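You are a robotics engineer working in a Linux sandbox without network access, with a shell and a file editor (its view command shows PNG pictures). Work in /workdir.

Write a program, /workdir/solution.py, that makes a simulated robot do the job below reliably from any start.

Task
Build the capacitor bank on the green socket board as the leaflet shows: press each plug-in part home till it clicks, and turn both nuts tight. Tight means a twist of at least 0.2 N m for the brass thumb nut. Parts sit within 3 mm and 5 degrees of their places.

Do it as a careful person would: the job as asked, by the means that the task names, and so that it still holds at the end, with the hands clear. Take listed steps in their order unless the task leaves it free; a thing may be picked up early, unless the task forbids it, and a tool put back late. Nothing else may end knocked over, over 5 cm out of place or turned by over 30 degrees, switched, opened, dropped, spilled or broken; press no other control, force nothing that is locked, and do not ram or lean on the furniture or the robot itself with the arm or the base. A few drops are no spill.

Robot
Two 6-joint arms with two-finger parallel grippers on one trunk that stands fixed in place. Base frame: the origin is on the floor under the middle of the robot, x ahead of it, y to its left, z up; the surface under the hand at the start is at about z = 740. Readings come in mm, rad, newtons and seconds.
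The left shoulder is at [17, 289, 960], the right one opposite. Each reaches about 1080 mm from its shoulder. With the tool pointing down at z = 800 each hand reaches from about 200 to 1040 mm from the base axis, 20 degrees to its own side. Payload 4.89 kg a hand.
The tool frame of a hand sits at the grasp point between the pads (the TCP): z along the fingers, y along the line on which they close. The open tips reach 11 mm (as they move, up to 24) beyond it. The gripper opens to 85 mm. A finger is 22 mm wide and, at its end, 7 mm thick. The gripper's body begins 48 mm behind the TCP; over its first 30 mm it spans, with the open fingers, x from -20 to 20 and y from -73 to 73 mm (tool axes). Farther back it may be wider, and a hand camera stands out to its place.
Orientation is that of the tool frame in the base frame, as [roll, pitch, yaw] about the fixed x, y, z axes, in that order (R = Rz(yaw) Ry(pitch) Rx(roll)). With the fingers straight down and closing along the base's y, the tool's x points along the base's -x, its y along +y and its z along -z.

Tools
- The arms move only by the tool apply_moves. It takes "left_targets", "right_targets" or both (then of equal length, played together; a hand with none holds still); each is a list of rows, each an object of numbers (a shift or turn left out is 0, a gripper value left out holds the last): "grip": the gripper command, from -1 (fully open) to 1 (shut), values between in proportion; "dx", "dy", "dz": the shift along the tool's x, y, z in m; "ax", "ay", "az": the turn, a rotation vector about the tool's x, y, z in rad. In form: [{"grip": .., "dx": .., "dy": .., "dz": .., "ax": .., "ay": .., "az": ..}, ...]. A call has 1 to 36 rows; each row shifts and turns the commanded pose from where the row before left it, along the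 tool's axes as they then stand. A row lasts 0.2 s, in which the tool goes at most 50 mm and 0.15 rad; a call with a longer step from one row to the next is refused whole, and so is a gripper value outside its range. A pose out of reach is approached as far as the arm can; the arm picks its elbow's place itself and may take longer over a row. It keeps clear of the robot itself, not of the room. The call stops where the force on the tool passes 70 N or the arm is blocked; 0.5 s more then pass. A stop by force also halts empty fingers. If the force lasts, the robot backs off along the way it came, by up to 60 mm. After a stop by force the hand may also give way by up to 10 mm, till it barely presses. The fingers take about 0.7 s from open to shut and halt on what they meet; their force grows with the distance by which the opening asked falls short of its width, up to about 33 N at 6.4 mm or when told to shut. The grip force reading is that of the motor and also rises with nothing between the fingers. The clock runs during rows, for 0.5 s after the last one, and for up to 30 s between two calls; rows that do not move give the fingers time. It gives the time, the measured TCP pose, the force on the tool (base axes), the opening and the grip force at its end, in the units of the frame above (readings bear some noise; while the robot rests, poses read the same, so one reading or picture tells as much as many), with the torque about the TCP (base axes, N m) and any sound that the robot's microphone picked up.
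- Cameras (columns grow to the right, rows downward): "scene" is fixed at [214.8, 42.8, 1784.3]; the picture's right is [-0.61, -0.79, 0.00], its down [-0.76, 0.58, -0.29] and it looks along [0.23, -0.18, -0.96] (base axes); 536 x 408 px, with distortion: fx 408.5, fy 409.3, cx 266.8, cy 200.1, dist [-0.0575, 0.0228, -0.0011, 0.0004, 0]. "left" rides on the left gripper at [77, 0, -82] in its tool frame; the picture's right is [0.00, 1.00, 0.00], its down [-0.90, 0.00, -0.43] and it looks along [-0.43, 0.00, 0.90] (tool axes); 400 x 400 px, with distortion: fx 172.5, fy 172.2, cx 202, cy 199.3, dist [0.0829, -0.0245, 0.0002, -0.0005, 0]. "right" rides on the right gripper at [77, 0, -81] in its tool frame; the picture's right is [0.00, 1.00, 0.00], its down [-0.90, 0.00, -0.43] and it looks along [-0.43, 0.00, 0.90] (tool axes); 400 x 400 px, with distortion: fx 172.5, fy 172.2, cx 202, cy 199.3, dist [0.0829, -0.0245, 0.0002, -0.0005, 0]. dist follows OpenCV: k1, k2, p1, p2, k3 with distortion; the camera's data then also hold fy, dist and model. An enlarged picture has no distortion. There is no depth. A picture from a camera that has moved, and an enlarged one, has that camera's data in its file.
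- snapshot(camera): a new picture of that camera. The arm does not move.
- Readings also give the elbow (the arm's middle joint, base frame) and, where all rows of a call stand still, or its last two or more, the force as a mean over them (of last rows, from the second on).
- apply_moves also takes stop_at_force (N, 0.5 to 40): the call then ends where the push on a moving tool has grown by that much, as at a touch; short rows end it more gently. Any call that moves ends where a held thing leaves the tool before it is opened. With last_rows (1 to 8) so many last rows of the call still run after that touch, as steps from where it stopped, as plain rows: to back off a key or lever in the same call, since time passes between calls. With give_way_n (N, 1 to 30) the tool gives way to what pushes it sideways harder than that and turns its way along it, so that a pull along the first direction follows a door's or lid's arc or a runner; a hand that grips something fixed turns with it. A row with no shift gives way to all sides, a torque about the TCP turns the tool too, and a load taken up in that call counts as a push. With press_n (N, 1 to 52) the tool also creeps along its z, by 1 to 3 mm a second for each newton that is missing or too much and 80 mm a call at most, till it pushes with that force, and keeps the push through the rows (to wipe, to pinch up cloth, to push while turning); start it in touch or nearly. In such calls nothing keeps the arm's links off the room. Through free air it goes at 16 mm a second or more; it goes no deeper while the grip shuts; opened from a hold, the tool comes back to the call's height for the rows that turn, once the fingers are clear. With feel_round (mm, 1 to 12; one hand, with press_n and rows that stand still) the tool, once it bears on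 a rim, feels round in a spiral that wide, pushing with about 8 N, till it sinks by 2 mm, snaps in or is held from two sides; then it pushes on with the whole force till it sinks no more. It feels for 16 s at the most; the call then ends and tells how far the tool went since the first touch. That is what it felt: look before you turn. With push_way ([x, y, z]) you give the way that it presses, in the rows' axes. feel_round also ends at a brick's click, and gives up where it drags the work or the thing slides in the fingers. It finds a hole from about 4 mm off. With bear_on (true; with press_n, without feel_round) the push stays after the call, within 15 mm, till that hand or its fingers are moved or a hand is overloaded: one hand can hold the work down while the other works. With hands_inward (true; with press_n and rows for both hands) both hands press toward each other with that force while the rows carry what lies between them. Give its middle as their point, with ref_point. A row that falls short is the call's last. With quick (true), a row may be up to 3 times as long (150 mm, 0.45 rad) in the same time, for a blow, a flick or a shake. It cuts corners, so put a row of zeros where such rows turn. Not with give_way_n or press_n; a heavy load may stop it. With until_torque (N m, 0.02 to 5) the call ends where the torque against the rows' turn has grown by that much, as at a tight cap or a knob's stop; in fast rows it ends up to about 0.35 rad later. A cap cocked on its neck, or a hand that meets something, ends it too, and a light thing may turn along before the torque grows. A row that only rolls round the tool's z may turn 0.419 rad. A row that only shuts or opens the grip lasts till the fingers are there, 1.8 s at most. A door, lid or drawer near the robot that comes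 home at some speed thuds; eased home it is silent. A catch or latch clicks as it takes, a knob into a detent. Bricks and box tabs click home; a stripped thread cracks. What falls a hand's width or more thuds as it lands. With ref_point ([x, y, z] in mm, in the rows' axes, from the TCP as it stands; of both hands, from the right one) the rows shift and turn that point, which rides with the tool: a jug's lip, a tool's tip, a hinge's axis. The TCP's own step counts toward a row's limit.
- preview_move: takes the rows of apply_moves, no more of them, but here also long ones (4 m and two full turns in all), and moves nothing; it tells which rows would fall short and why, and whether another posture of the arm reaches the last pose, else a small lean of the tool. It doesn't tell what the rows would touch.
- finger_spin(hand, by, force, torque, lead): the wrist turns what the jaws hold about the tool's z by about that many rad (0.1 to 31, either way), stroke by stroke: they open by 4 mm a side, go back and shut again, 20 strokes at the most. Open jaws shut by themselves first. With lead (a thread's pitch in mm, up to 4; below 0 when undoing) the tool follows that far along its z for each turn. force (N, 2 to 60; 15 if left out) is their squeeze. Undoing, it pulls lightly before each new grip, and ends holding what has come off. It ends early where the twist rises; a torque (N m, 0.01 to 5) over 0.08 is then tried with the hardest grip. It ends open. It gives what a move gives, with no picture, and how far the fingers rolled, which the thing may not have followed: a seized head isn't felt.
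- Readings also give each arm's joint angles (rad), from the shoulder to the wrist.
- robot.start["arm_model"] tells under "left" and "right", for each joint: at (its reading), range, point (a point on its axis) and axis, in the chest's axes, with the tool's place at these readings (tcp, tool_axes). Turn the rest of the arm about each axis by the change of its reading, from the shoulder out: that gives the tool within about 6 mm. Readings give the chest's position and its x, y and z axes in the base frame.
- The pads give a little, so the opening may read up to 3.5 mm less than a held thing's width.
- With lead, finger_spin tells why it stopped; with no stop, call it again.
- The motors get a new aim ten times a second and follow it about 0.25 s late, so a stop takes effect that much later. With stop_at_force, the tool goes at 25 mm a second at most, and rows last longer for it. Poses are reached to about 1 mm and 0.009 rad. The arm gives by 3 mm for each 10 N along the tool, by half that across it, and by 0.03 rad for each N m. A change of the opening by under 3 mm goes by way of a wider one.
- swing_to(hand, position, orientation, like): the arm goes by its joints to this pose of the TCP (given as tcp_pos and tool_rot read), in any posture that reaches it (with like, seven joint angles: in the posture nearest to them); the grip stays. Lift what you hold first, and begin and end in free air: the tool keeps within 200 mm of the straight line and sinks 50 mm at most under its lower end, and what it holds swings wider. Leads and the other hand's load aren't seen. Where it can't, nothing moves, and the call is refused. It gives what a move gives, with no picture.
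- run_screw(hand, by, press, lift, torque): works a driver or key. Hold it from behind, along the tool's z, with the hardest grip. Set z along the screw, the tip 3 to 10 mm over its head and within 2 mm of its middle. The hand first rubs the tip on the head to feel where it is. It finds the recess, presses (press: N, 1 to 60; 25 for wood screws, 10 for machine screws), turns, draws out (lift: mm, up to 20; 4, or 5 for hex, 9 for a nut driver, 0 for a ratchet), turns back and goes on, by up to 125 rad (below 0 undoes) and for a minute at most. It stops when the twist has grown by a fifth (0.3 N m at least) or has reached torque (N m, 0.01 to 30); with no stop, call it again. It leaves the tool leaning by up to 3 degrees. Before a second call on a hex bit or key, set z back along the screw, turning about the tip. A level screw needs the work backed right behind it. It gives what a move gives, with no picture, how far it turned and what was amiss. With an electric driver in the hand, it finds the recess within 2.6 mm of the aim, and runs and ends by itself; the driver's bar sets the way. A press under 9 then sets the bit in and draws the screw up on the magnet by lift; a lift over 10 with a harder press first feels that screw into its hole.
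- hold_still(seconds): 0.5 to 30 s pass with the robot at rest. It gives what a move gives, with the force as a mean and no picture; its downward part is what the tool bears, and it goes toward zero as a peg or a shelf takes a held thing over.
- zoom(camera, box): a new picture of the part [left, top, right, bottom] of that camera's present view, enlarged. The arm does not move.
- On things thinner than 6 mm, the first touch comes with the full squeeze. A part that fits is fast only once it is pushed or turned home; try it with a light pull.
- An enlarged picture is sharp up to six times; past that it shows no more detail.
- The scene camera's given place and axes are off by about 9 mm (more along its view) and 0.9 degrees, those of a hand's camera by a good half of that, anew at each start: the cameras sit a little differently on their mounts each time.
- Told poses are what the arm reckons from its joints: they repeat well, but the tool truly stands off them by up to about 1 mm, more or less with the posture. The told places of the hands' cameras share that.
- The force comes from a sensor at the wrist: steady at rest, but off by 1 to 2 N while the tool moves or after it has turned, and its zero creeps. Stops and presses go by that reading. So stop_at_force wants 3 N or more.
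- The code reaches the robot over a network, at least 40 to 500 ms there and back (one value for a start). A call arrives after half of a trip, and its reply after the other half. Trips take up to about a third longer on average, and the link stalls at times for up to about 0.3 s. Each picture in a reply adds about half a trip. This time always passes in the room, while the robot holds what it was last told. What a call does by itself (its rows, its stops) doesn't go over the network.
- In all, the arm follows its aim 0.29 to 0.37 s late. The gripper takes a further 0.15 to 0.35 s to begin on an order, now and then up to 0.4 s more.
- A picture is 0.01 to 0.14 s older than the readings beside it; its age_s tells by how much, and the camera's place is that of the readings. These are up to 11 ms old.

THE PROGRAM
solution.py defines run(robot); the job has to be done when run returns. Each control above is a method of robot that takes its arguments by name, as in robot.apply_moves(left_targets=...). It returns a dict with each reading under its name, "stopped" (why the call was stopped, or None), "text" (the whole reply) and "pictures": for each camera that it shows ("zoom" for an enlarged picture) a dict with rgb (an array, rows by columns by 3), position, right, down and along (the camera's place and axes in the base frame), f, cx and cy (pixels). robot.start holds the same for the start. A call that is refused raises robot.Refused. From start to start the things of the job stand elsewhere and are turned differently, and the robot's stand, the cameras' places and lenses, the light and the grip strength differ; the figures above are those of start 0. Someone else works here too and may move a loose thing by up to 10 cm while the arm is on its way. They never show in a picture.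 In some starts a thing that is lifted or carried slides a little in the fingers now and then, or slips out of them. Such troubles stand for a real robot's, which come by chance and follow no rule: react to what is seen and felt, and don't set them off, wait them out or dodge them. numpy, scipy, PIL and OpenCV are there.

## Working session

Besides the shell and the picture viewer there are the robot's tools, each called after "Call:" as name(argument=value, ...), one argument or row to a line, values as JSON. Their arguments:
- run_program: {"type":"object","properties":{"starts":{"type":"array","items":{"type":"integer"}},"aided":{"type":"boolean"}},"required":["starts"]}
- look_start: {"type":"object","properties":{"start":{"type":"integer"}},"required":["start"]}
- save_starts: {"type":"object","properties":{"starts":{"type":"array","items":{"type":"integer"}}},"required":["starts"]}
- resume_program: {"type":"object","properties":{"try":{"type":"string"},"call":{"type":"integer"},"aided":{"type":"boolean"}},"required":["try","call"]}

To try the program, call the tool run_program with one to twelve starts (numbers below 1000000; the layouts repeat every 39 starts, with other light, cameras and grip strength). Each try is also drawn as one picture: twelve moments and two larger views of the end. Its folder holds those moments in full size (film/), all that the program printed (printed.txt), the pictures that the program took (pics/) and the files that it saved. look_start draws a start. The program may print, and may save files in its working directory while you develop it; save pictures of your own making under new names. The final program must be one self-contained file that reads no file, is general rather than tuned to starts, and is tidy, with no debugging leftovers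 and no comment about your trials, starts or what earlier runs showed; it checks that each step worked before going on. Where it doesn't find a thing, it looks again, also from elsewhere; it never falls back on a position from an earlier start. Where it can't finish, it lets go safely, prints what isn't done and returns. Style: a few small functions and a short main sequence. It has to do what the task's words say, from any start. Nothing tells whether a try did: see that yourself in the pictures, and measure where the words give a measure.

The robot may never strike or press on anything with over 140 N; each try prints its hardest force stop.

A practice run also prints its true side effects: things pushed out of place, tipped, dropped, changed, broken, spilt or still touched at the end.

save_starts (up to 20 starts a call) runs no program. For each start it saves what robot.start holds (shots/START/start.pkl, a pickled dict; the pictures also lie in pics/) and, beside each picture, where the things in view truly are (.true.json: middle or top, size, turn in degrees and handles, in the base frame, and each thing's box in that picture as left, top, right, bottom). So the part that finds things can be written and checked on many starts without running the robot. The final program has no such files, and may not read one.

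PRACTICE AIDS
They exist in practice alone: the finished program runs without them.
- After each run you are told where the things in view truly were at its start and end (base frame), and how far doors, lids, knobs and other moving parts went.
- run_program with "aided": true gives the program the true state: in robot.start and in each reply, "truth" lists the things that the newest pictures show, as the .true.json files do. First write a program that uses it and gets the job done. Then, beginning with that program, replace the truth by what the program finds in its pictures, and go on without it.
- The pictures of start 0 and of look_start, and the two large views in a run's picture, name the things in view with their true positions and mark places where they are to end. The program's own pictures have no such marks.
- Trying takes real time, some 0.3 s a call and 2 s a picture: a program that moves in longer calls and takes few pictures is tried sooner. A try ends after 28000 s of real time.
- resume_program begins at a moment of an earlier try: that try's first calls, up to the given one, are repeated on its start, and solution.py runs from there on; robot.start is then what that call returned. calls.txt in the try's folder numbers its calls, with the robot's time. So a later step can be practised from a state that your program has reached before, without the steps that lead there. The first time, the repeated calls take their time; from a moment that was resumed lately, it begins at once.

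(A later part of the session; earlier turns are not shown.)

```bash
cd /workdir; cat dev/p1.py
```

```text
"""Builds the capacitor bank: six capacitors, sensor, resistor, clamp bar and two thumb nuts.

Lengths are in mm, angles in degrees, and poses are 4 x 4 matrices in the robot's base frame.
"""
import collections
import contextlib
import functools
import itertools

import cv2
import numpy as np
from scipy import ndimage
from scipy.optimize import least_squares
from scipy.spatial.transform import Rotation

TABLE = 740.0
SOCKET_TOP = TABLE + 22
FREE_AIR = TABLE + 94
inv = np.linalg.inv
norm = np.linalg.norm


class Trouble(Exception):
    """A step did not come out as it should."""


# ---------------------------------------------------------------- geometry

def frame(at=(0, 0, 0), axes=np.eye(3)):
    pose = np.eye(4)
    pose[:3, :3], pose[:3, 3] = axes, at
    return pose


def shift(x=0.0, y=0.0, z=0.0):
    return frame((x, y, z))


def turn(axis, degrees):
    return frame(axes=cv2.Rodrigues(np.eye(3)['xyz'.index(axis)] * np.radians(degrees))[0])


def nudge(step):
    """The pose made of a shift and a rotation vector in radians."""
    return frame(step[:3], cv2.Rodrigues(np.array(step[3:], float))[0])


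def carry(pose, points):
    return np.asarray(points) @ pose[:3, :3].T + pose[:3, 3]


def twist(a, b):
    """The rotation vector from pose a to pose b, in the axes of a."""
    return Rotation.from_matrix(a[:3, :3].T @ b[:3, :3]).as_rotvec()


def apart(a, b):
    """The distance and the angle between two poses."""
    return norm(a[:3, 3] - b[:3, 3]), np.degrees(norm(twist(a, b)))


def at_height(pose, z):
    return shift(z=z - pose[2, 3]) @ pose


def corners(low, high):
    return np.array(list(itertools.product(*zip(low, high))), float)


DOWN = turn('y', 180)


# ---------------------------------------------------------------- the arms

class Arm:
    """One arm with its gripper and its hand camera."""
    JOINTS = [0, 1, 3, 4, 5, 6]

    def __init__(self, robot, name, readings):
        self.robot, self.name, self.readings = robot, name, readings
        self.side = 1 if name == 'left' else -1
        self.offset, self.load = np.zeros(3), None
        model, chest = readings['arm_model'][name], readings['chest position']
        self.rest, self.limits, points, axes = (
            np.array(model[key])[self.JOINTS] for key in ('at', 'range', 'point', 'axis'))
        self.points, self.axes = points + chest, axes / norm(axes, axis=1, keepdims=True)
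        self.rest_tool = frame(np.add(model['tcp'], chest),
                               Rotation.from_matrix(np.transpose(model['tool_axes'])).as_matrix())
        self.lens = picture = readings['pictures'][name]
        camera_axes = np.c_[picture['right'], picture['down'], picture['along']]
        self.mount = inv(self.tool) @ frame(picture['position'], Rotation.from_matrix(camera_axes).as_matrix())

    def read(self, what):
        return np.array(self.readings[f'{self.name}_{what}'])

    @property
    def told(self):
        return frame(self.read('tcp_pos'), Rotation.from_euler('xyz', self.read('tool_rot')).as_matrix())

    @property
    def tool(self):
        return frame(self.offset) @ self.told

    @property
    def gap(self):
        return round(float(self.read('grip_width')))

    def forward(self, joints):
        """The tool's pose at these joint angles, with a point on each joint's axis and that axis."""
        chain, points, axes = np.eye(4), [], []
        for point, axis, angle in zip(self.points, self.axes, joints - self.rest):
            points.append(carry(chain, point))
            axes.append(chain[:3, :3] @ axis)
            swing = cv2.Rodrigues(axis * angle)[0]
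            chain = chain @ frame(point - swing @ point, swing)
        return chain @ self.rest_tool, np.array(points), np.array(axes)

    def solve(self, goal):
        """The joint angles for a pose, or None where it is not comfortably in reach."""
        joints = self.rest.copy()
        heading = self.rest_tool[:2, 0] @ goal[:2, :2]
        joints[5] -= np.arctan2(heading[1], heading[0]) * np.sign(self.axes[5] @ self.rest_tool[:3, 2])
        for _ in range(40):
            pose, points, axes = self.forward(joints)
            miss = np.r_[(goal - pose)[:3, 3] / 300, pose[:3, :3] @ twist(pose, goal)]
            if norm(miss) < 1e-3:
                joints[5] = (joints[5] + np.pi) % (2 * np.pi) - np.pi
                room = np.minimum(joints - self.limits[:, 0], self.limits[:, 1] - joints)
                fine = room.min() > 0.08 and joints[2] > 0.25 and np.sin(joints[4]) > 0.3
                return joints if fine else None
            slopes = np.r_[np.cross(axes, pose[:3, 3] - points).T / 300, axes.T]
            step = np.linalg.solve(slopes.T @ slopes + 1e-4 * np.eye(6), slopes.T @ miss)
            joints += step / max(1, np.abs(step).max() / 0.4)
        return None

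    def reaches(self, *poses):
        """Whether the arm can go from each of these neighbouring poses to the next without unwinding its wrist."""
        joints = [self.solve(pose) for pose in poses]
        return all(angles is not None for angles in joints) and np.abs(np.diff(joints, axis=0)).max(initial=0) < 1.5

    def call(self, control, **arguments):
        try:
            reply = getattr(self.robot, control)(**arguments)
        except self.robot.Refused as refusal:
            raise Trouble(f'the robot refused a call: {refusal}') from refusal
        self.readings.update(reply)
        return reply

    def play(self, rows, **options):
        for first in range(0, len(rows), 36):
            reply = self.call('apply_moves', **{self.name + '_targets': rows[first:first + 36]}, **options)
            if reply['stopped']:
                break
        return reply

    def path(self, goal, stride):
        """Poses along the straight line to the goal, turning the way that the wrist can."""
        start, now = self.tool, self.read('joint angles')[self.JOINTS]
        distance, angle = apart(start, goal)
        end = self.solve(goal)
        if end is None and angle > 20:
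            raise Trouble(f'the {self.name} hand cannot reach {goal[:3, 3].round()}')
        by_joints = angle > 20 or end is not None and abs(end[5] - now[5]) > np.pi
        for count in itertools.count(int(max(distance / stride, angle / 8.4)) + 1):
            poses = [start]
            for share in np.arange(1, count) / count:
                axes = (self.forward(now + (end - now) * share)[0] if by_joints
                        else start @ nudge(np.r_[0, 0, 0, twist(start, goal) * share]))
                poses.append(frame((start + (goal - start) * share)[:3, 3], axes[:3, :3]))
            poses.append(goal)
            if max(apart(a, b)[1] for a, b in zip(poses, poses[1:])) < 8.5:
                return poses

    def slide(self, goal, stride, **options):
        poses = self.path(goal, stride)
        steps = [np.r_[(inv(a) @ b)[:3, 3] / 1000, twist(a, b)] for a, b in zip(poses, poses[1:])]
        rows = [dict(zip(('dx', 'dy', 'dz', 'ax', 'ay', 'az'), step.tolist())) for step in steps]
        return self.play(rows + [{'dx': 0.0}], **options)

    def move(self, goal, stride=48):
        """Moves the tool straight to the goal, through free space."""
        stopped = None
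        for tolerance in (0.5, 3):
            if not stopped and max(apart(self.tool, goal)) > tolerance:
                stopped = self.slide(goal, stride)['stopped']
        if max(apart(self.tool, goal)) > 6:
            raise Trouble(f'the {self.name} hand did not get through ({stopped or "it fell short"})')

    def feel(self, goal, force=7):
        """Moves the tool gently towards the goal and tells whether it got there without touching anything."""
        return not self.slide(goal, 5, stop_at_force=force)['stopped']

    def lift(self, idle):
        """Pulls lightly, and tells whether the part comes free; idle is the force in free air. Leaves a fast one."""
        self.slide(shift(z=10) @ self.tool, 4)
        free = (idle - self.read('force'))[2] < 4
        if not free:
            self.slide(shift(z=-10) @ self.tool, 4)
        return free

    def press(self, force, radius):
        """Pushes straight down, feeling round for a way in. Tells whether something clicked."""
        reply = self.play([{'dx': 0.0}] * 2, press_n=force, feel_round=radius, push_way=(-self.tool[2, :3]).tolist())
        return 'snap' in str(reply.get('heard'))

    def open(self, gap):
        self.play([{'grip': max(-1.0, 1 - gap / 42.7)}])
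        self.load = None

    def shut(self):
        self.play([{'grip': 1.0}])

    def holds(self, width):
        return abs(self.gap - width) <= 3

    def parts(self, tool):
        """The hand and what it carries, as (shape, pose), with the tool placed so."""
        load = [(self.load.kind.whole, tool @ inv(self.load.pose))] if self.load else []
        return [(hand(self.gap, 0), tool)] + load

    def aloft(self, tool):
        """The tool's pose raised as far as it takes to pass over the board and the parts."""
        return shift(z=max(0, FREE_AIR - min(shape.lowest(pose) for shape, pose in self.parts(tool)))) @ tool

    def eye_at(self, point, yaw=0, tilt=0):
        """The tool's pose that puts the camera at this point."""
        return frame(point) @ turn('z', yaw) @ DOWN @ turn('y', tilt) @ frame(-self.mount[:3, 3])

    def look(self, points):
        """An enlarged picture that takes in these points."""
        seen = carry(inv(self.tool @ self.mount), points)
        flat = seen[:, :2] / np.maximum(seen[:, 2:], 10)
        square = np.minimum((flat ** 2).sum(1, keepdims=True), 2)
        bend = 1 + self.lens['dist'][0] * square + self.lens['dist'][1] * square ** 2
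        size = self.lens['rgb'].shape[0]
        spots = np.clip(flat * bend * self.lens['f'] + (self.lens['cx'], self.lens['cy']), 0, size)
        side = max(np.ptp(spots, axis=0).max(), size / 6)
        corner = np.clip((spots.min(0) + spots.max(0) - side) / 2, 0, size - side)
        reply = self.call('zoom', camera=self.name, box=np.r_[corner, corner + side].tolist())
        return View(self, reply['pictures']['zoom'])
```

```bash
cd /workdir; cat dev/p2.py
```

```text
# ---------------------------------------------------------------- shapes

class Prism:
    """A convex profile drawn out along z and put in place, with points along its edges."""

    def __init__(self, profile, low, high, place=np.eye(4), spacing=3.0):
        up = np.array([0.0, 0, 1])
        ring = np.c_[profile, np.zeros(len(profile))]
        ahead = np.roll(ring, -1, axis=0)
        sides = np.cross(ahead - ring, up) / norm(ahead - ring, axis=1, keepdims=True)
        self.vertices = carry(place, np.r_[ring + low * up, ring + high * up])
        self.normals = np.r_[sides, [up, -up]] @ place[:3, :3].T
        self.reaches = (self.vertices @ self.normals.T).max(0)
        rows = []
        for a, b, side, before in zip(ring, ahead, sides, np.roll(sides, 1, axis=0)):
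            for start, end, other in ((a + low * up, b + low * up, -up), (a + high * up, b + high * up, up),
                                      (a + low * up, a + high * up, before)):
                count = max(1, round(norm(end - start) / spacing))
                rows += [(start + (end - start) * (i + 0.5) / count, (end - start) / norm(end - start), other, side)
                         for i in range(count)]
        self.edges = np.array(rows) @ place[:3, :3].T   # point, direction and the two faces' normals
        self.edges[:, 0] += place[:3, 3]

    def distance(self, points):
        """How far points lie outside at least; below zero inside."""
        return (points @ self.normals.T - self.reaches).max(-1)


def block(low, high, place=np.eye(4), spacing=3.0):
    return Prism(corners(low[:2], high[:2])[[0, 2, 3, 1]], low[2], high[2], place, spacing)


def rod(radius, low, high, place=np.eye(4), facets=24, spacing=3.0):
    angles = np.arange(facets) * 2 * np.pi / facets
    return Prism(radius * np.c_[np.cos(angles), np.sin(angles)], low, high, place, spacing)


class Shape:
    """A thing made of prisms."""

    def __init__(self, bodies):
        self.bodies = bodies
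        self.vertices = np.concatenate([body.vertices for body in bodies])
        self.skin = np.concatenate([self.vertices] + [body.edges[:, 0] for body in bodies])
        self.middle = (self.vertices.min(0) + self.vertices.max(0)) / 2
        self.size = np.ptp(self.vertices, axis=0)

    def distance(self, points):
        return np.min([body.distance(points) for body in self.bodies], axis=0)

    def centre(self, pose):
        return carry(pose, self.middle)

    def lowest(self, pose):
        return carry(pose, self.vertices)[:, 2].min()

    def clearance(self, pose, things):
        """The least gap between this shape and the things, given as (shape, pose)."""
        least = 30.0
        for other, place in things:
            between = inv(place) @ pose
            for a, b, into_a in ((other, self, between), (self, other, inv(between))):
                points = carry(into_a, b.skin)
                points = points[(np.abs(points - a.middle) < a.size / 2 + max(least, 0)).all(1)]
                if len(points):
                    least = min(least, a.distance(points).min())
        return least


def lettering(lines, half_thickness):
    """Points on both broad faces of a part, and how much ink its label has at each."""
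    half, top = max(line[1] for line in lines) + 1, max(line[3] for line in lines) + 1
    low = min(line[2] for line in lines) - 1
    x, z = np.meshgrid(np.arange(-half, half, 0.5), np.arange(low, top, 0.5))
    ink = np.zeros(x.shape, np.float32)
    for text, half_width, foot, head in lines:
        paper = cv2.putText(np.zeros((90, 700), np.uint8), text, (10, 70), cv2.FONT_HERSHEY_SIMPLEX, 2, 255, 7)
        left, upper, width, height = cv2.boundingRect(paper)
        spots = np.dstack([left + (x / half_width + 1) * width / 2, upper + (head - z) / (head - foot) * height])
        ink += cv2.remap(cv2.GaussianBlur(paper, (0, 0), 4), spots.astype(np.float32), None, cv2.INTER_LINEAR)
    front = np.c_[x.ravel(), np.full(x.size, -half_thickness), z.ravel()]
    return (front, front * (-1, -1, 1)), ink.ravel()


class Kind(Shape):
    """A sort of part. Its frame sits in the middle of its underside: x along its width, z up."""

    def __init__(self, name, colour, bodies, bores=(), pin_x=None, label=None, spin=180, entry=9, rounding=0.8):
        super().__init__(bodies)
        self.name, self.colour, self.label, self.entry = name, colour, label, entry
        self.shade = {'yellow': 'warm', 'brass': 'warm', 'white': None}.get(colour, colour)
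        self.spins = [turn('z', angle) for angle in range(0, 360, spin)]
        self.pins = [rod(1.5, -8, 0, shift(x), 6) for x in ((-pin_x, pin_x) if pin_x else ())]
        self.whole, self.pin_shape = Shape(bodies + self.pins), self.pins and Shape(self.pins)
        edges = np.concatenate([body.edges for body in bodies])
        for own, other in ((2, 3), (3, 2)):
            edges = edges[self.distance(edges[:, 0] + 0.6 * edges[:, own] - 0.3 * edges[:, other]) > 0]
        rims = [bore.edges[np.abs((bore.edges[:, 2] * bore.edges[:, 3]).sum(1)) < 0.1] for bore in bores]
        self.edges = np.concatenate([edges] + [rim[:, [0, 1, 2, 2]] for rim in rims])
        self.sharp = np.arange(len(self.edges)) >= len(edges)
        self.sharp[:len(edges)] = (edges[:, 2] * edges[:, 3]).sum(1) < 0.5
        self.rounding = rounding * (self.sharp & (np.arange(len(self.edges)) < len(edges)))

    def spun(self, pose, rotation):
        """The pose turned about the part's own middle."""
        return pose @ frame(self.middle) @ rotation @ frame(-self.middle)

    def resting(self, rotation, x, y):
        """The part turned so, with its middle at x, y and its lowest point on the table."""
        middle = carry(rotation, self.middle)
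        return shift(x - middle[0], y - middle[1], TABLE - self.whole.lowest(rotation)) @ rotation


class Part:
    """A loose part, with how surely it was seen."""

    def __init__(self, kind, pose, score):
        self.kind, self.pose, self.score = kind, pose, score
        self.centre, self.thing = kind.centre(pose), (kind.whole, pose)
        self.sure = score > (0.82 if kind in (RESISTOR, NUT) else 0.72)


ACROSS = shift(z=19) @ turn('x', 90)
CAPACITOR = Kind('capacitor', 'yellow', [block((-21, -10, 0), (21, 10, 32))], pin_x=14, rounding=1.3,
                 label=lettering([('0.33 uF', 13.2, 18.5, 24), ('1200 V', 12, 10, 15.5)], 10))
SENSOR = Kind('sensor', 'blue', [block((-17, -8, 0), (17, 8, 18.5)), rod(15, -8, 8, ACROSS)],
              bores=[rod(5, -8, 8, ACROSS, 12)], pin_x=10, rounding=1.0)
RESISTOR = Kind('resistor', 'white', [block((-24, -7, 0), (24, 7, 18))], pin_x=18)
BAR = Kind('clamp bar', 'red', [block((-114, -11, 0), (114, 11, 10), spacing=5)],
           bores=[rod(3.65, 0, 10, shift(x), 12) for x in (-102, 102)], entry=21)
NUT = Kind('thumb nut', 'brass', [rod(13, 8, 18), rod(9, 0, 8)], bores=[rod(3.3, 0, 18, facets=12)], spin=15, entry=11)
KINDS = [BAR, CAPACITOR, SENSOR, NUT, RESISTOR]

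# The board's frame sits in its middle at the height of the sockets' tops, y along the capacitors' row.
CAPACITOR_SEATS = [shift(20, y) for y in (70, 42, 14, -14, -42, -70)]
SENSOR_SEAT = shift(-38, 52) @ turn('z', 90)
RESISTOR_SEAT = shift(-38, -52) @ turn('z', 90)
STEPS = ([(CAPACITOR, seat) for seat in CAPACITOR_SEATS] + [(SENSOR, SENSOR_SEAT), (RESISTOR, RESISTOR_SEAT)]
         + [(BAR, shift(20, 0, 33) @ turn('z', 90))] + [(NUT, shift(20, y, 43)) for y in (102, -102)])
HOLES = np.array([carry(seat, (side * pin_x, 0, -0.3)) for side in (-1, 1) for seat, pin_x in
                  [(seat, 14) for seat in CAPACITOR_SEATS] + [(SENSOR_SEAT, 10), (RESISTOR_SEAT, 18)]])
PLATE = Kind('board', 'green', [block((-60, -120, -22), (60, 120, -12), spacing=6)], rounding=0)
BOARD = Shape(PLATE.bodies + [block((-3, -84, -12), (43, 84, 0), spacing=6), block((-49, 32, -12), (-27, 72, 0)),
                              block((-48, -78, -12), (-28, -26, 0))]
              + [rod(radius, -12, top, shift(20, y), 6) for y in (-102, 102) for radius, top in ((7, 33), (4, 54))])
BAR_REST = Shape([block((-70, -6, -10), (70, 6, -3))] + [block((x - 7, -27, -10), (x + 7, 27, 0)) for x in (-75, 75)])
PALM = Shape([block((-20, -73, -80), (20, 73, -42))])
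LEAFLET = Shape([Prism([(0, 0), (150, 0), (135, 266)], -211, 211, turn('x', 90), 8)])


def tip(gap):
    """How far the fingers reach beyond the tool's grasp point at this opening."""
    return 24 - 57.15 * (1 - np.sqrt(1 - (gap / 114.3 - 0.122) ** 2))


@functools.cache
def fingers(width, play=0):
    """The room that the fingers take up as they close on this width from so far off each side."""
    end = tip(width)
    return Shape([block((-11, width / 2, end - 38), (11, width / 2 + play + thickness, end - short), turn('z', side))
                  for thickness, short in ((7, 0), (13, 6)) for side in (0, 180)])


@functools.cache
def hand(width, play):
    """The fingers, their links, the gripper's body, the camera and the wrist."""
    half, end = width / 2 + play, tip(width)
    links = np.array([(half + 13, end - 35), (half + 31.5, end - 45), (68, -62), (68, -93)])
    links = cv2.convexHull(np.r_[links, links * (-1, 1)].astype(np.float32))[:, 0]
    return Shape(fingers(width, play).bodies + [
        Prism(links, -14, 14, turn('z', 90) @ turn('x', 90), 6),
        block((-20, -half - 13, -80), (20, half + 13, end - 38), spacing=6),
        block((-53, -22, -110), (0, 22, -74), spacing=10), block((0, -23, -113), (108, 23, -66), spacing=10),
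        rod(45, -150, -78, facets=12, spacing=12), rod(62, -310, -150, facets=12, spacing=20)])


# ---------------------------------------------------------------- pictures

def ramp(values, zero, one):
    return np.clip((values - zero) / (one - zero), 0, 1)


def disc(radius):
    return cv2.getStructuringElement(cv2.MORPH_ELLIPSE, (2 * round(radius) + 1,) * 2)


COLOURS = {   # from how much redder and yellower than the table a pixel is, and how much brighter
    'yellow': lambda red, yellow, bright: ramp(yellow, 0.35, 0.65) * ramp(red, 0.5, 0.35),
    'brass': lambda red, yellow, bright: ramp(yellow + ramp(bright, 0, 0.3) * 0.2, 0.2, 0.45) * ramp(red, 0.55, 0.4),
    'warm': lambda red, yellow, bright: ramp(yellow + ramp(bright, 0, 0.3) * 0.15, 0.15, 0.4) * ramp(red, 0.8, 0.6),
    'blue': lambda red, yellow, bright: ramp(-red, 0.1, 0.25) * ramp(-yellow, 0.15, 0.35),
    'red': lambda red, yellow, bright: ramp(red, 0.55, 0.8) * ramp(yellow, 0.5, 0.3),
    'green': lambda red, yellow, bright: ramp(-red, 0.1, 0.25) * ramp(yellow, -0.2, -0.1),
    'pink': lambda red, yellow, bright: ramp(red, 0.1, 0.2) * ramp(red, 0.7, 0.6) * ramp(yellow, 0.05, -0.05),
    'white': lambda red, yellow, bright: (ramp(-yellow - red, 0.02, 0.07) * ramp(np.hypot(red, yellow), 0.3, 0.2)
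                                          * ramp(bright, -0.5, 0)),
    'table': lambda red, yellow, bright: ramp(np.hypot(red, yellow * 0.6), 0.16, 0.1) * ramp(bright, -1.5, -1.2),
    'marked': lambda red, yellow, bright: ramp(np.hypot(red, yellow), 0.03, 0.07),
}


class View:
    """A picture from a hand camera, with the pose that the hand had."""

    def __init__(self, arm, picture):
        self.arm, self.told = arm, arm.told
        self.focus, self.centre = picture['f'], (picture['cx'], picture['cy'])
        self.rgb = cv2.GaussianBlur(picture['rgb'].astype(np.float32), (0, 0), 0.7)
        logs = np.log(cv2.GaussianBlur(self.rgb, (0, 0), 0.8) + 8)
        self.tints = np.dstack([logs[..., 0] - logs[..., 1], logs[..., 1] - logs[..., 2],
                                logs[..., 1] - np.percentile(logs[..., 1], 65)]).astype(np.float32)
        self.masks, self.in_front = {}, []

    @property
    def camera(self):
        return frame(self.arm.offset) @ self.told @ self.arm.mount

    def project(self, points):
        seen = carry(inv(self.camera), points)
        return seen[..., :2] / np.maximum(seen[..., 2:], 1) * self.focus + self.centre

    def sample(self, image, points):
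        """The image's values where these points appear; not a number outside the picture."""
        spots = self.project(points).astype(np.float32)
        rows = spots.reshape(-1, spots.shape[-2], 2)
        values = np.concatenate([cv2.remap(image, rows[first:first + 30000], None, cv2.INTER_LINEAR,
                                           borderValue=(np.nan,) * 4) for first in range(0, len(rows), 30000)])
        return values.reshape(spots.shape[:-1] + image.shape[2:])

    def mask(self, colour):
        if colour not in self.masks:
            tints = self.tints - np.r_[self.arm.table_tint, 0].astype(np.float32)
            self.masks[colour] = COLOURS[colour](*tints.transpose(2, 0, 1)).astype(np.float32)
        return self.masks[colour]

    def pixel(self, point):
        """The size of a pixel at this point."""
        return carry(inv(self.camera), point)[2] / self.focus

    def silhouette(self, points):
        """Which pixels a convex thing with these corners covers."""
        hull = cv2.convexHull(np.clip(self.project(points), -1e4, 1e4).round().astype(np.int32))
        covered = cv2.fillConvexPoly(np.zeros(self.rgb.shape[:2], np.uint8), hull, 1)
        return cv2.dilate(covered, np.ones((5, 5))) > 0

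    def floor(self, things):
        """For each pixel, how high the thing that it shows may be; the line of sight is free above that."""
        heights = np.full(self.rgb.shape[:2], TABLE + 75, np.float32)
        for colour, height in (('yellow', 22), ('pink', 16), ('green', 11), ('table', 0)):
            heights[self.mask(colour) > 0.5] = TABLE + height
        for shape, pose in things:
            for body in shape.bodies:
                points = carry(pose, body.vertices)
                covered = self.silhouette(points)
                heights[covered] = np.minimum(heights[covered], TABLE if shape is LEAFLET else points[:, 2].max())
        pixel = (self.camera[2, 3] - TABLE) / self.focus
        return cv2.dilate(cv2.erode(heights, disc(3 / pixel)), disc(4 / pixel))

    def dark_spots(self, radius):
        """The middles of small dark spots of about this radius in pixels."""
        grey = self.rgb.max(axis=2)
        depth = 1 - grey / np.maximum(cv2.morphologyEx(grey, cv2.MORPH_CLOSE, disc(2.5 * radius)), 30)
        labels, count = ndimage.label(depth > 0.4)
        areas = np.bincount(labels.ravel()) / (np.pi * radius ** 2)
        wanted = [i for i in range(1, count + 1) if 0.2 < areas[i] < 4]
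        return np.reshape(ndimage.center_of_mass(depth - 0.35, labels, wanted), (-1, 2))[:, ::-1]


class Plan:
    """How much of a colour the views show over a stretch of the table, seen from above."""
    CELL = 2.0

    def __init__(self, views, colour, low, high, z, things=()):
        self.low = np.array(low[:2], float)
        x, y = np.meshgrid(*(np.arange(a, b, self.CELL) for a, b in zip(low[:2], high[:2])), indexing='ij')
        self.points = np.dstack([x, y, np.full(x.shape, z)])
        masks = [view.mask(colour).copy() for view in views]
< truncated lines 280-327 >
...T, weights, facing[shown] == 1


def edge_strength(view, colour, points, across, outline, offsets, half):
    """How strong an edge of a thing of this colour each point has, at each offset across it."""
    inner, outer = (points[:, None] + across[:, None] * (offsets + side * half)[:, None] for side in (-1, 1))
    one, other = view.sample(view.rgb, inner), view.sample(view.rgb, outer)
    strength = norm(one - other, axis=2) / (7 + 0.04 * norm(one + other, axis=2))
    if colour:
        within, beyond = (view.sample(view.mask(colour), line) for line in (inner, outer))
        strength *= np.where(outline[:, None], ramp(within, 0, 0.6) * (1 - 0.5 * ramp(beyond, 0.7, 1)),
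                             ramp(np.maximum(within, beyond), 0, 0.6))
    return strength


def refine(kind, pose, views, play=(10, 10, 6, 20, 20, 20), axes=np.eye(4), reaches=(7, 7, 5, 5, 3, 3, 2, 1.3, 1.3)):
    """Moves the pose till the part's edges lie on those in the views; play tells how free it is along the axes."""
    stiffness = np.diag(1 / np.r_[play[:3], np.radians(play[3:])] ** 2)
    gone = np.zeros(6)
    for reach in reaches:
        pivot = frame(kind.centre(pose), axes[:3, :3])
        slopes, misses, trusts = [], [], []
        for view in views:
            points, across, weights, outline = visible_edges(kind, pose, view)
            pixel = view.pixel(pivot[:3, 3])
            offsets = np.linspace(-1, 1, 25) * max(reach, 2 * pixel)
            strength = np.nan_to_num(edge_strength(view, kind.shade, points, across, outline, offsets,
                                                   max(1.3 * pixel, 0.4, reach / 8)))
            best = (np.sqrt(strength) * np.exp(-0.35 * np.linspace(-1, 1, 25) ** 2)).argmax(1)
            local = across @ pivot[:3, :3]
            slopes.append(np.c_[local, np.cross(carry(inv(pivot), points), local)])
            misses.append(offsets[best])
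            trusts.append(weights * ramp(strength[np.arange(len(best)), best], 0.25, 1.2))
        slopes, misses, trusts = (np.concatenate(parts) for parts in (slopes, misses, trusts))
        step = np.zeros(6)
        for scale in (reach, reach / 3, reach / 4):
            weighted = slopes.T * trusts / (1 + ((misses - slopes @ step) / scale) ** 2) / 4
            step = np.linalg.solve(weighted @ slopes + stiffness, weighted @ misses - stiffness @ gone)
        gone += step
        pose = pivot @ nudge(step) @ inv(pivot) @ pose
    return pose


def agreement(kind, pose, views):
    """From 0 to 1, how well the part's edges show in the views at this pose."""
    shares = []
    for view in views:
        points, across, weights, outline = visible_edges(kind, pose, view)
        pixel = view.pixel(kind.centre(pose))
        offsets = np.array([-1, 0, 1, -4, 4]) * max(0.2 + 0.5 * pixel, 0.5)
        strength = edge_strength(view, kind.shade, points, across, outline, offsets, max(1.3 * pixel, 0.4))
        strength = strength[:, :3].max(1) - 0.6 * strength[:, 3:].min(1)
        seen = np.isfinite(strength)
        if seen.mean() > 0.6:
            shares.append(np.average(ramp(strength[seen], 0.2, 0.9), weights=weights[seen]))
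    return np.mean(shares) if shares else 0.0


def pin_evidence(kind, pose, views):
    """How clearly the pins and the label show where this pose has them."""
    evidence = 0.0
    for view in views:
        eye = carry(inv(pose), view.camera[:3, 3])
        for pin in kind.pins:
            points = pin.vertices.mean(0) + np.outer((-2.5, -1, 0.5, 2), (0, 0, 1))
            rays = (eye - points) / norm(eye - points, axis=1, keepdims=True)
            free = kind.distance(points + rays * np.arange(2, 40, 3)[:, None, None]).min(0) > 0.5
            across = np.cross((0, 0, 1), rays)
            across = across / norm(across, axis=1, keepdims=True) @ pose[:3, :3].T
            strength = np.nan_to_num(edge_strength(view, None, carry(pose, points), across, None,
                                                   np.linspace(-2.5, 2.5, 11), 0.8))
            both_sides = np.minimum(strength[:, :5].max(1), strength[:, 6:].max(1))
            evidence += np.mean(free * (ramp(both_sides, 0.3, 1.2) - 0.35)) / 2
        if kind.label and abs(eye[1]) > 0.4 * norm(eye):
            faces, ink = kind.label
            shade = view.sample(view.rgb, carry(pose, faces[int(eye[1] > 0)]))[:, 0]
            if np.isfinite(shade).all() and shade.std() > 0:
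                evidence += np.corrcoef(-shade, ink)[0, 1] - 0.2
    return evidence / len(views)


def merit(kind, pose, views):
    """Ranks the poses of a part: they must match the views and must not reach into the table."""
    sunk = TABLE - kind.whole.lowest(pose)
    upright = pose[2, 2] * (-0.04 if kind is NUT else 0.02)   # a nut on its head passes for an upright one
    return likeness(kind, pose, views) + 0.25 * pin_evidence(kind, pose, views) + upright - 0.05 * max(sunk - 1.5, 0)


def flips(kind, pose):
    return [pose, kind.spun(pose, turn('y', 180))] if kind.pins and len(kind.bodies) == 1 else [pose]


def levelled(kind, pose):
    """The pose turned about the part's middle till its lowest face is level."""
    upright = pose[:3, np.abs(pose[2, :3]).argmax()]
    axis = np.cross(upright, (0, 0, np.sign(upright[2])))
    pivot = frame(kind.centre(pose))
    return pivot @ nudge(np.r_[0, 0, 0, axis / np.sinc(np.arcsin(norm(axis)) / np.pi)]) @ inv(pivot) @ pose


def settle(kind, pose, views):
    """Polishes a fit, and takes the part as level where that matches the views as well."""
    pose = refine(kind, pose, views, reaches=(3, 2, 2, 2, 1.3, 1.3, 1.3))
    level = refine(kind, levelled(kind, pose), views, (3, 3, 3, 0.01, 0.01, 5), reaches=(3, 2, 2, 1.3, 1.3))
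    as_good = agreement(kind, level, views) > agreement(kind, pose, views) - 0.04
    return level if as_good or apart(level, pose)[1] < 9 else pose


def likeness(kind, pose, views):
    """From 0 to 1, how surely the views show such a part there. A flat nut must show its dark bore."""
    inside = carry(pose, kind.middle + (kind.skin - kind.middle) * np.array([0.5, 0.8])[:, None, None])
    fills = np.array([view.sample(view.mask(kind.colour), inside) for view in views])
    fill = np.nansum(fills) / max(np.isfinite(fills).sum(), 1)
    score = agreement(kind, pose, views) * ramp(fill, 0, 0.35 if kind.colour == 'white' else 0.85)
    if kind is NUT and abs(pose[2, 2]) > 0.3:
        face = 18 if pose[2, 2] > 0 else 0
        points = carry(pose, [(0, 0, face), (7, 0, face), (-7, 0, face), (0, 7, face), (0, -7, face)])
        shades = np.array([view.sample(view.rgb, points)[:, 0] for view in views])
        score *= 0.7 + 0.3 * np.nan_to_num(ramp(shades[:, 0] / shades[:, 1:].min(1), 0.9, 0.6)).max()
    return score


def fit_in_fingers(kind, expected, tool, views):
    """The pose of a held part: the expected one, unless the views show that it has slid between the pads."""
    pivot = frame(kind.centre(expected), tool[:3, :3])
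    tilt = 4 if kind is BAR else 20
    fits = [refine(kind, expected, views, (0.5, 0.3, 0.5, 0.3, 0.4, 0.3), tool, (2, 1.3, 1, 1))]
    for x, z, angle in itertools.product((0, -7, 7), (0, 7), (0, -tilt, tilt)):
        seed = pivot @ shift(x, 0, z) @ turn('y', angle) @ inv(pivot) @ expected
        fits.append(refine(kind, seed, views, (8, 0.3, 8, 0.5, 20, 0.5), tool, (5, 4, 3, 3, 2, 2, 1.3, 1, 1, 1)))
    return max(fits, key=lambda fit: agreement(kind, fit, views) + 0.04 * (fit is fits[0])
               - sum(apart(fit, expected)) / 300)


def within(points, things, margin=2):
    return np.any([shape.distance(carry(inv(pose), points)) < margin for shape, pose in things], axis=0)


def ground(point, things):
    """How far above the table something rests that lies on these things at this point."""
    heights = np.arange(0, 66)
    return (heights * within(np.r_[point[:2], TABLE] + np.outer(heights, (0, 0, 1)), things, 0.5)).max()


def find_parts(kind, views, low, high, things):
    """The parts of this kind on a stretch of the table, apart from the things known already."""
    margin = kind.size.max() / 2 + 16
    plan = Plan(views, kind.colour, low - margin, high + margin, TABLE + 16, things)
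    tilts = [turn('x', a) for a in ((0, 90) if kind is BAR else (0, 55, 90, 125, 180))]
    tilts += [] if kind in (BAR, NUT) else [turn('y', 90)]
    yaws = np.arange(0, 180, 3) if kind is BAR else np.arange(0, 360, 15)
    matches = [plan.match(carry(tilt, kind.vertices - kind.middle), yaws) for tilt in tilts]
    overall = np.max([scores for scores, _ in matches], axis=0)
    inside = ((plan.points[..., :2] > low) & (plan.points[..., :2] < high)).all(2)
    peaks = np.argwhere((overall == ndimage.maximum_filter(overall, 9)) & (overall > 0.3) & inside)
    peaks = [(i, j) for i, j in peaks if not within(plan.points[i, j], [t for t in things if t[0] is not BOARD])]
    found = []
    for i, j in sorted(peaks, key=lambda cell: -overall[cell])[:16]:
        near = [view for view in views if np.isfinite(view.sample(view.rgb, plan.points[i, j][None])).all()] or views
        window = np.s_[max(i - 3, 0):i + 4, max(j - 3, 0):j + 4]
        poses, raised = [], shift(z=ground(plan.points[i, j], things))
        for tilt, (scores, turns) in zip(tilts, matches):
            cell = np.unravel_index(scores[window].argmax(), scores[window].shape)
            for flip in (0,) if kind is BAR else (0, 180):
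                seed = kind.resting(turn('z', turns[window][cell] + flip) @ tilt, *plan.points[window][cell][:2])
                poses += flips(kind, refine(kind, raised @ seed, near))
            if kind is NUT:
                poses.append(refine(kind, raised @ seed, near, (10, 10, 0.3, 0.3, 0.3, 20)))
        pose = settle(kind, max(poses, key=lambda pose: merit(kind, pose, near)), near)
        found.append(Part(kind, pose, likeness(kind, pose, near)))
    distinct = []
    for part in sorted(found, key=lambda part: -part.score):
        if part.score > 0.5 and not within(part.centre, things + [other.thing for other in distinct]):
            distinct.append(part)
    return distinct


# ---------------------------------------------------------------- the board and the cameras

def match_holes(view, board, doubt):
    """Which of the board's holes the view shows, and where; they may lie off by the doubt."""
    pixel = view.pixel(board[:3, 3])
    expected, spots = view.project(carry(board, HOLES)), view.dark_spots(1.7 / pixel)
    basis = np.c_[expected, np.ones(len(HOLES))]
    slides = (spots[:, None] - expected).reshape(-1, 2)
    best, most = (np.zeros(0, int), np.zeros((0, 2))), 10
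    for slide in slides[norm(slides, axis=1) * pixel < doubt]:
        moved = expected + slide
        for tolerance in (8, 5, 3, 2):
            gaps = norm(moved[:, None] - spots, axis=2) * pixel
            which = np.flatnonzero(gaps.min(1) < min(tolerance, doubt))
            where = spots[gaps.argmin(1)[which]]
            if len(which) > 5:
                moved = basis @ np.linalg.lstsq(basis[which], where, rcond=None)[0]
        worth = ramp(gaps.min(1), 3, 0).sum()
        if worth > most:
            best, most = (which, where), worth
    return best


def calibrate(arms, views, board):
    """Fits the board's pose, both cameras' mounts and the offset between the arms to the holes seen."""
    mounts = [arm.mount for arm in arms]
    spread = np.r_[50, 50, 1, 5, ([7] * 3 + [0.012] * 3) * 2, [0.7] * 3]

    def adopt(values):
        for arm, mount, change in zip(arms, mounts, (values[4:10], values[10:16])):
            arm.mount, arm.offset = mount @ nudge(change), values[16:] * arm.side / 2
        return frame(values[:3]) @ board @ turn('z', values[3])

    def misses(values):
        holes = carry(adopt(values), HOLES)
        return np.concatenate([(view.project(holes[which]) - spots).ravel() * view.pixel(board[:3, 3]) / 0.7
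                               for view, (which, spots) in zip(views, sightings)] + [values / spread])

    values = np.zeros(len(spread))
    for doubt in (30, 5, 2):
        sightings = [match_holes(view, adopt(values), doubt) for view in views]
        values = least_squares(misses, values, x_scale=spread, loss='soft_l1').x
    useful = [view.arm for view, (which, _) in zip(views, sightings) if len(which)]
    if min(map(useful.count, arms)) < 4 or np.abs(values / spread).max() > 5 or misses(values).std() > 0.7:
        adopt(np.zeros(len(spread)))
        raise Trouble('the holes of the board do not show clearly')
    return adopt(values)


def learn_table_tint(arm, views):
    """Notes the colour that the table in front of the robot has in this arm's camera."""
    x, y = np.meshgrid(np.arange(320, 560, 4), np.arange(-50, 250, 4) * arm.side)
    points = np.dstack([x, y, np.full(x.shape, TABLE)])
    tints = np.concatenate([view.sample(view.tints, points) for view in views if view.arm is arm])
    arm.table_tint = np.nanmedian(tints, axis=(0, 1))[:2]


def find_plate(views, low, high):
    """The pose of the board from its green plate, and how well that shows."""
    rough, _ = Plan(views, 'green', low, high, TABLE + 10).best(60, 120, np.arange(-40, 41, 2), 10)
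    pose = refine(PLATE, at_height(rough, SOCKET_TOP), views, (10, 10, 0.01, 0.01, 0.01, 5))
    return pose, agreement(PLATE, pose, views)


def find_leaflet(views, board):
    """The pose of the leaflet's foot, from the lines printed between its panels."""
    up, across = np.arange(14, 140, 14), np.arange(-190, 200, 20)
    lines = np.array([(0, y, z) for y in np.arange(-202, 203, 101) for z in up]
                     + [(0, y, z) for y in across for z in (0, 8, 145)])
    lines = carry(turn('y', 27), lines)
    ridges = []
    for view in views:
        grey = view.rgb.mean(2)
        depth = 1 - grey / np.maximum(cv2.morphologyEx(grey, cv2.MORPH_CLOSE, np.ones((7, 7))), 30)
        paper = ramp(ndimage.grey_opening(grey, 3) / np.percentile(grey, 80), 0.4, 0.6)
        ridges.append((ramp(depth, 0.02, 0.1) * paper).astype(np.float32))
    best = np.array([150.0, 0, 0])
    for steps, counts in (((4, 4, 1.5), (16, 28, 7)), ((1, 1, 0.4), (9, 4, 4))):
        grid = best + steps * (np.indices(2 * np.array(counts) + 1).reshape(3, -1).T - counts)
        turned = {yaw: carry(turn('z', yaw), lines) for yaw in set(grid[:, 2])}
        points = np.array([turned[yaw] + (x, y, 0) for x, y, yaw in grid]) + (*board[:2, 3], TABLE)
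        total, count = 0, 0
        for view, ridge in zip(views, ridges):
            size = int(1.2 * steps[0] / view.pixel(board[:3, 3])) | 1
            values = view.sample(cv2.dilate(ridge, np.ones((size, size))) - cv2.blur(ridge, (31, 31)), points)
            total, count = total + np.nansum(values, 1), count + np.isfinite(values).sum(1)
        scores = total / (count + 60)
        best = grid[scores.argmax()]
    if scores.max() < 0.11:
        raise Trouble('the leaflet does not show clearly')
    return shift(*board[:2, 3] + best[:2], TABLE) @ turn('z', best[2])
```

```bash
cd /workdir; sed -n 278,330p dev/p2.py; cat dev/p3.py
```

```text
        self.points = np.dstack([x, y, np.full(x.shape, z)])
        masks = [view.mask(colour).copy() for view in views]
        for (shape, pose), (view, mask) in itertools.product(things, zip(views, masks)):
            if shape is LEAFLET or isinstance(shape, Kind):
                mask[view.silhouette(carry(pose, shape.vertices))] = np.nan
        layers = np.array([view.sample(mask, self.points) for view, mask in zip(views, masks)])
        self.values = (np.nansum(layers, 0) / np.maximum(np.isfinite(layers).sum(0), 1)).astype(np.float32)

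    def match(self, outline, yaws, margin=6):
        """For each cell, how well the outline fits there with a free margin round it, and at which yaw."""
        half = int((norm(outline[:, :2], axis=1).max() + margin) / self.CELL) + 2
        scores = []
        for yaw in yaws:
            hull = cv2.convexHull(((carry(turn('z', yaw), outline)[:, 1::-1] / self.CELL + half) * 16).astype(np.int32))
            inner = cv2.fillConvexPoly(np.zeros((2 * half + 1,) * 2, np.float32), hull, 1, shift=4)
            ring = cv2.dilate(inner, disc(margin / self.CELL)) - inner
            scores.append(cv2.filter2D(self.values, -1, inner / inner.sum() - 0.6 * ring / ring.sum(),
                                       borderType=cv2.BORDER_CONSTANT))
        return np.max(scores, axis=0), np.array(yaws)[np.argmax(scores, axis=0)]

    def best(self, half_x, half_y, yaws, margin):
        """The pose and the score of the rectangle that fits best."""
        scores, turns = self.match(corners((-half_x, -half_y, 0), (half_x, half_y, 0)), yaws, margin)
        cell = np.unravel_index(scores.argmax(), scores.shape)
        return frame(self.points[cell]) @ turn('z', turns[cell]), scores[cell]


# ---------------------------------------------------------------- fitting parts to pictures

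def visible_edges(kind, pose, view):
    """Points on the edges that the view shows, the way across each, its weight, and whether it is outline."""
    points, along, one, other = kind.edges.transpose(1, 0, 2)
    rays = carry(inv(pose), view.camera[:3, 3]) - points
    rays /= norm(rays, axis=1, keepdims=True)
    facing = ((one * rays).sum(1) > 0) * 1 + ((other * rays).sum(1) > 0)
    shown = (facing == 1) | ((facing == 2) & kind.sharp)
    if len(kind.bodies) > 1:
        shown &= kind.distance(points + rays * np.array([2, 5, 9, 15])[:, None, None]).min(0) > -0.3
    for shape, place in view.in_front:
        sight = points[shown] + rays[shown] * np.arange(2, max(60, kind.size[0]), 4)[:, None, None]
        shown[shown] = shape.distance(carry(inv(place) @ pose, sight)).min(0) > -0.5
    across = np.cross(along, rays)
    weights = norm(across, axis=1) + 1e-9
    across *= (np.where((across * (one + other)).sum(1) < 0, -1, 1) / weights)[:, None]
    overhang = np.abs((one * across).sum(1)) + np.abs((other * across).sum(1)) - 1
    rounding = np.where(facing == 1, overhang, 0.3 * ((one + other) * across).sum(1)) * kind.rounding
    points = points - across * rounding[:, None]
    groups, weights = np.abs(along[shown]).argmax(1), weights[shown]
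    weights = weights * (weights.sum() / 3 + 5) / (np.bincount(groups, weights)[groups] + 5)   # short edges count too
    return carry(pose, points[shown]), across[shown] @ pose[:3, :3].T, weights, facing[shown] == 1


def edge_strength(view, colour, points, across, outline, offsets, half):


# ---------------------------------------------------------------- planning grips

PAD = np.array([(x, 0, -z) for x in range(-10, 11, 2) for z in range(3, 37, 2)], float)
APPROACH = 35
HANDOVER = 1.5


class Grip:
    """A way to hold a part: the tool's pose in the part's frame. The firmer the hold, the lower its cost."""

    def __init__(self, kind, pose):
        self.kind, self.pose = kind, pose
        self.width = round(kind.size[np.abs(pose[:3, 1]).argmax()])
        self.lean = np.degrees(np.arccos(np.clip(-pose[2, 2], -1, 1)))
        pads = PAD + (0, 0, tip(self.width))
        touching = np.all([kind.distance(carry(pose, pads + (0, side * (self.width / 2 - 1.2), 0))) < 0
                           for side in (-1, 1)], axis=0)
        part = carry(inv(pose), np.r_[[kind.middle], kind.whole.vertices])
        self.area, self.off_centre, depth = 4 * touching.sum(), abs(part[0, 0]), tip(self.width) - part[:, 2].min()
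        self.cost = np.inf
        if self.area > 40 and depth < 36:
            self.cost = 200 / self.area + norm(pads[touching].mean(0) - part[0]) / 25 + depth / 100

    def seating_cost(self):
        """How ill this grip suits putting the part in its place."""
        most_lean, most_off = (4, 2) if self.kind is NUT else (22, 40 if self.kind is BAR else 9)
        if self.lean > most_lean or self.off_centre > most_off or self.kind is CAPACITOR and self.width < 40:
            return np.inf
        return self.cost + self.lean / 20 + self.off_centre / 8


@functools.cache
def grips(kind):
    """All the usable ways to hold a part of this kind."""
    closings = [turn('z', 90), np.eye(4), turn('x', 90)]
    places = list(itertools.product((0, -8, 8, -15, 15), (-9, -6, -3, 0, 3, 5, 7, 10, 13)))
    if kind is NUT:
        closings, places = kind.spins[:12] + closings[2:], [(0, depth) for depth in (-3, 0, 3, 5, 6.5)]
    found = []
    for closing, angle in itertools.product(closings, range(0, 360, 15)):
        axes = frame(kind.middle) @ closing @ turn('y', angle)
        width = kind.size[np.abs(axes[:3, 1]).argmax()]
        for across, depth in places:
            pose = axes @ shift(across, 0, depth - tip(min(width, 80)))
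            if width < 60 and Grip(kind, pose).cost < np.inf and (
                    not kind.pins or fingers(round(width), 7).clearance(pose, [(kind.pin_shape, np.eye(4))]) > 2):
                found += [Grip(kind, pose), Grip(kind, pose @ turn('z', 180))]
    return found


def sweep(tool):
    """Poses along the last stretch of a hand's way to a part."""
    return [tool @ shift(z=-back) for back in (0, APPROACH / 2, APPROACH)]


@functools.cache
def can_share(giving, taking, spare=True):
    """Whether two hands can hold a part together, and come and go; with room to spare, or only just."""
    margin = spare * (0.7 if giving.kind is NUT else 3)
    angle = np.degrees(np.arccos(np.clip(giving.pose[:3, 2] @ taking.pose[:3, 2], -1, 1)))
    pairs = [(giving.pose, pose) for pose in sweep(taking.pose)] + [(sweep(giving.pose)[1], taking.pose)]
    return 55 < angle < 155 and all(
        model(giving.width, 5).clearance(one, [(model(taking.width, 5), other)]) > margin
        for model in (fingers, hand) for one, other in pairs)


def meeting(giver, giving, taker, taking):
    """Where to hold a part so that both arms reach it with these grips, or None."""
    a, b = giving.pose[:3, 2], taking.pose[:3, 2]
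    across, down = (a - b) / norm(a - b), (a + b) / norm(a + b)
    axes = np.diag((giver.side, -giver.side, -1)) @ np.array([np.cross(across, down), across, down])
    for yaw, roll in itertools.product((0, 30, -30), (0, 20, -20)):
        pose = shift(430) @ turn('z', yaw) @ turn('x', roll) @ frame(axes=axes) @ frame(-giving.kind.middle)
        lowest = min(giving.kind.whole.lowest(pose), *(hand(grip.width, 7).lowest(pose @ grip.pose)
                                                       for grip in (giving, taking)))
        pose = shift(z=FREE_AIR - lowest) @ pose
        if all(arm.reaches(*(pose @ grip.pose @ shift(z=-back) for back in (0, 45, 90)))
               for arm, grip in ((giver, giving), (taker, taking))):
            return pose
    return None


class Surroundings:
    """The room round a loose part: the things known to be there, and what fresh views show to be free."""

    def __init__(self, part, things, views):
        self.part, self.things, self.views = part, things, views
        self.floors = [view.floor(things + [part.thing]) for view in views]

    def admit(self, shape, pose, margin):
        points = carry(pose, shape.skin)
        points = points[points[:, 2] < TABLE + 77]
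        points = points[self.part.kind.distance(carry(inv(self.part.pose), points)) > 3.4]
        seen_free = not len(points) or np.any([view.sample(floor, points) < points[:, 2] - 1
                                               for view, floor in zip(self.views, self.floors)], axis=0).all()
        return seen_free and shape.clearance(shift(z=margin - 1) @ pose, self.things) > margin


Route = collections.namedtuple('Route', 'cost grip meeting')
Pick = collections.namedtuple('Pick', 'cost arm grip play part views')


class Planner:
    """Chooses the grips that bring a part from the table to one seat."""

    def __init__(self, bench, kind, place):
        self.bench, self.arms, self.kind, self.place = bench, bench.arms, kind, place
        self.finals = sorted((grip for grip in grips(kind) if grip.seating_cost < np.inf and grip.off_centre < 1),
                             key=lambda grip: grip.seating_cost)
        self.relays = sorted((grip for grip in grips(kind) if kind is NUT and grip.width < 20),
                             key=lambda grip: grip.cost)   # a nut is turned over by way of a grip on its faces
        self.route, self.failed = functools.cache(self.route), []

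    @property
    def seat(self):
        return self.bench.board @ self.place

    def other(self, arm):
        return self.arms[arm is self.arms[0]]

    def seated(self, arm, grip):
        """The tool's pose when the part, held so, is in its seat; None where that cannot be."""
        if grip.seating_cost < np.inf:
            tools = [self.seat @ spin @ grip.pose for spin in self.kind.spins]
            for tool in sorted(tools, key=lambda tool: apart(tool, DOWN)[1] + apart(tool, arm.tool)[1] / 2):
                room = hand(grip.width, 4).clearance(shift(z=2) @ tool, self.bench.fixed)
                if room > 3 and arm.reaches(tool, shift(z=80) @ tool):
                    return tool
        return None

    def route(self, arm, grip):
        """How to go on with a part held so: with this grip, with the other hand's, or by laying it aside."""
        taker = self.other(arm)
        best = Route(self.finals[0].seating_cost + 5, None, None)
        if grip.seating_cost < best.cost and self.seated(arm, grip) is not None:
            best = Route(grip.seating_cost, grip, None)
        for taking in self.finals + self.relays:
            relay = taking.seating_cost == np.inf
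            cost = HANDOVER + (self.finals[0].seating_cost + 1.5 * HANDOVER if relay else taking.seating_cost)
            if cost < best.cost and can_share(grip, taking) and (relay or self.seated(taker, taking) is not None):
                pose = meeting(arm, grip, taker, taking)
                if pose is not None:
                    return Route(cost, taking, pose)
        return best

    def pick(self, room):
        """The best way to lift a part, or None if it is hemmed in."""
        part, options, best = room.part, [], None
        if self.kind.whole.clearance(shift(z=8) @ part.pose, room.things) < -2:
            return None
        for grip in grips(self.kind):
            tool = part.pose @ grip.pose
            if tool[2, 2] < -0.75 and fingers(grip.width, 4).lowest(tool) > TABLE + 2:
                cost = grip.cost + np.arccos(min(-tool[2, 2], 1)) * 2.5 + apart(tool, DOWN)[1] / 600
                cost += 2 * sum(max(apart(tool, failed)) < 10 for failed in self.failed)
                onward = min(grip.seating_cost, self.finals[0].seating_cost + HANDOVER)
                options += [(cost + extra, onward, grip, play, margin)
                            for extra, play, margin in ((0, 7, 5), (0.5, 5, 3), (1.2, 3.5, 1.2))]
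        for cost, onward, grip, play, margin in sorted(options, key=lambda option: option[0] + option[1]):
            if best and cost + onward > best.cost:
                break
            tool = part.pose @ grip.pose
            if all(room.admit(hand(grip.width, play), pose, margin) for pose in sweep(tool)):
                for arm in self.arms:
                    if arm.reaches(sweep(tool)[-1], tool, shift(z=110) @ tool):
                        total = cost + max(0, -arm.side * tool[1, 3]) / 300 + self.route(arm, grip).cost
                        if not best or total < best.cost:
                            best = Pick(total, arm, grip, play, part, room.views)
        return best

    def drag(self, room):
        """An arm, a pose for its shut fingertips on a hemmed-in part, and a shift that draws the part clear."""
        part, ways = room.part, []
        for heading in range(0, 360, 20):
            way = turn('z', heading)[:3, 0]
            poses = [frame(way * length + (0, 0, 4)) @ part.pose for length in (10, 20, 30, 40)]
            inward = way[:2] @ ((self.seat[0, 3] - 150, self.seat[1, 3]) - part.centre[:2])
            if inward > 0 and all(room.admit(self.kind, pose, -1) for pose in poses):
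                ways.append((self.kind.clearance(poses[-1], room.things), way * 40))
        top = (*part.centre[:2], carry(part.pose, self.kind.vertices)[:, 2].max())
        for _, way in sorted(ways, key=lambda option: -option[0]):
            for tilt, yaw, arm in itertools.product((0, -15, 15, -30), range(0, 360, 30), self.arms):
                tool = frame(top) @ turn('z', yaw) @ DOWN @ turn('y', tilt) @ shift(z=-tip(0))
                poses = [frame(way * share + (0, 0, 4)) @ tool for share in (0, 0.5, 1)]
                if all(room.admit(hand(0, 0), pose, 3) for pose in poses) and arm.reaches(*poses):
                    return arm, tool, frame(way)
        return None
```

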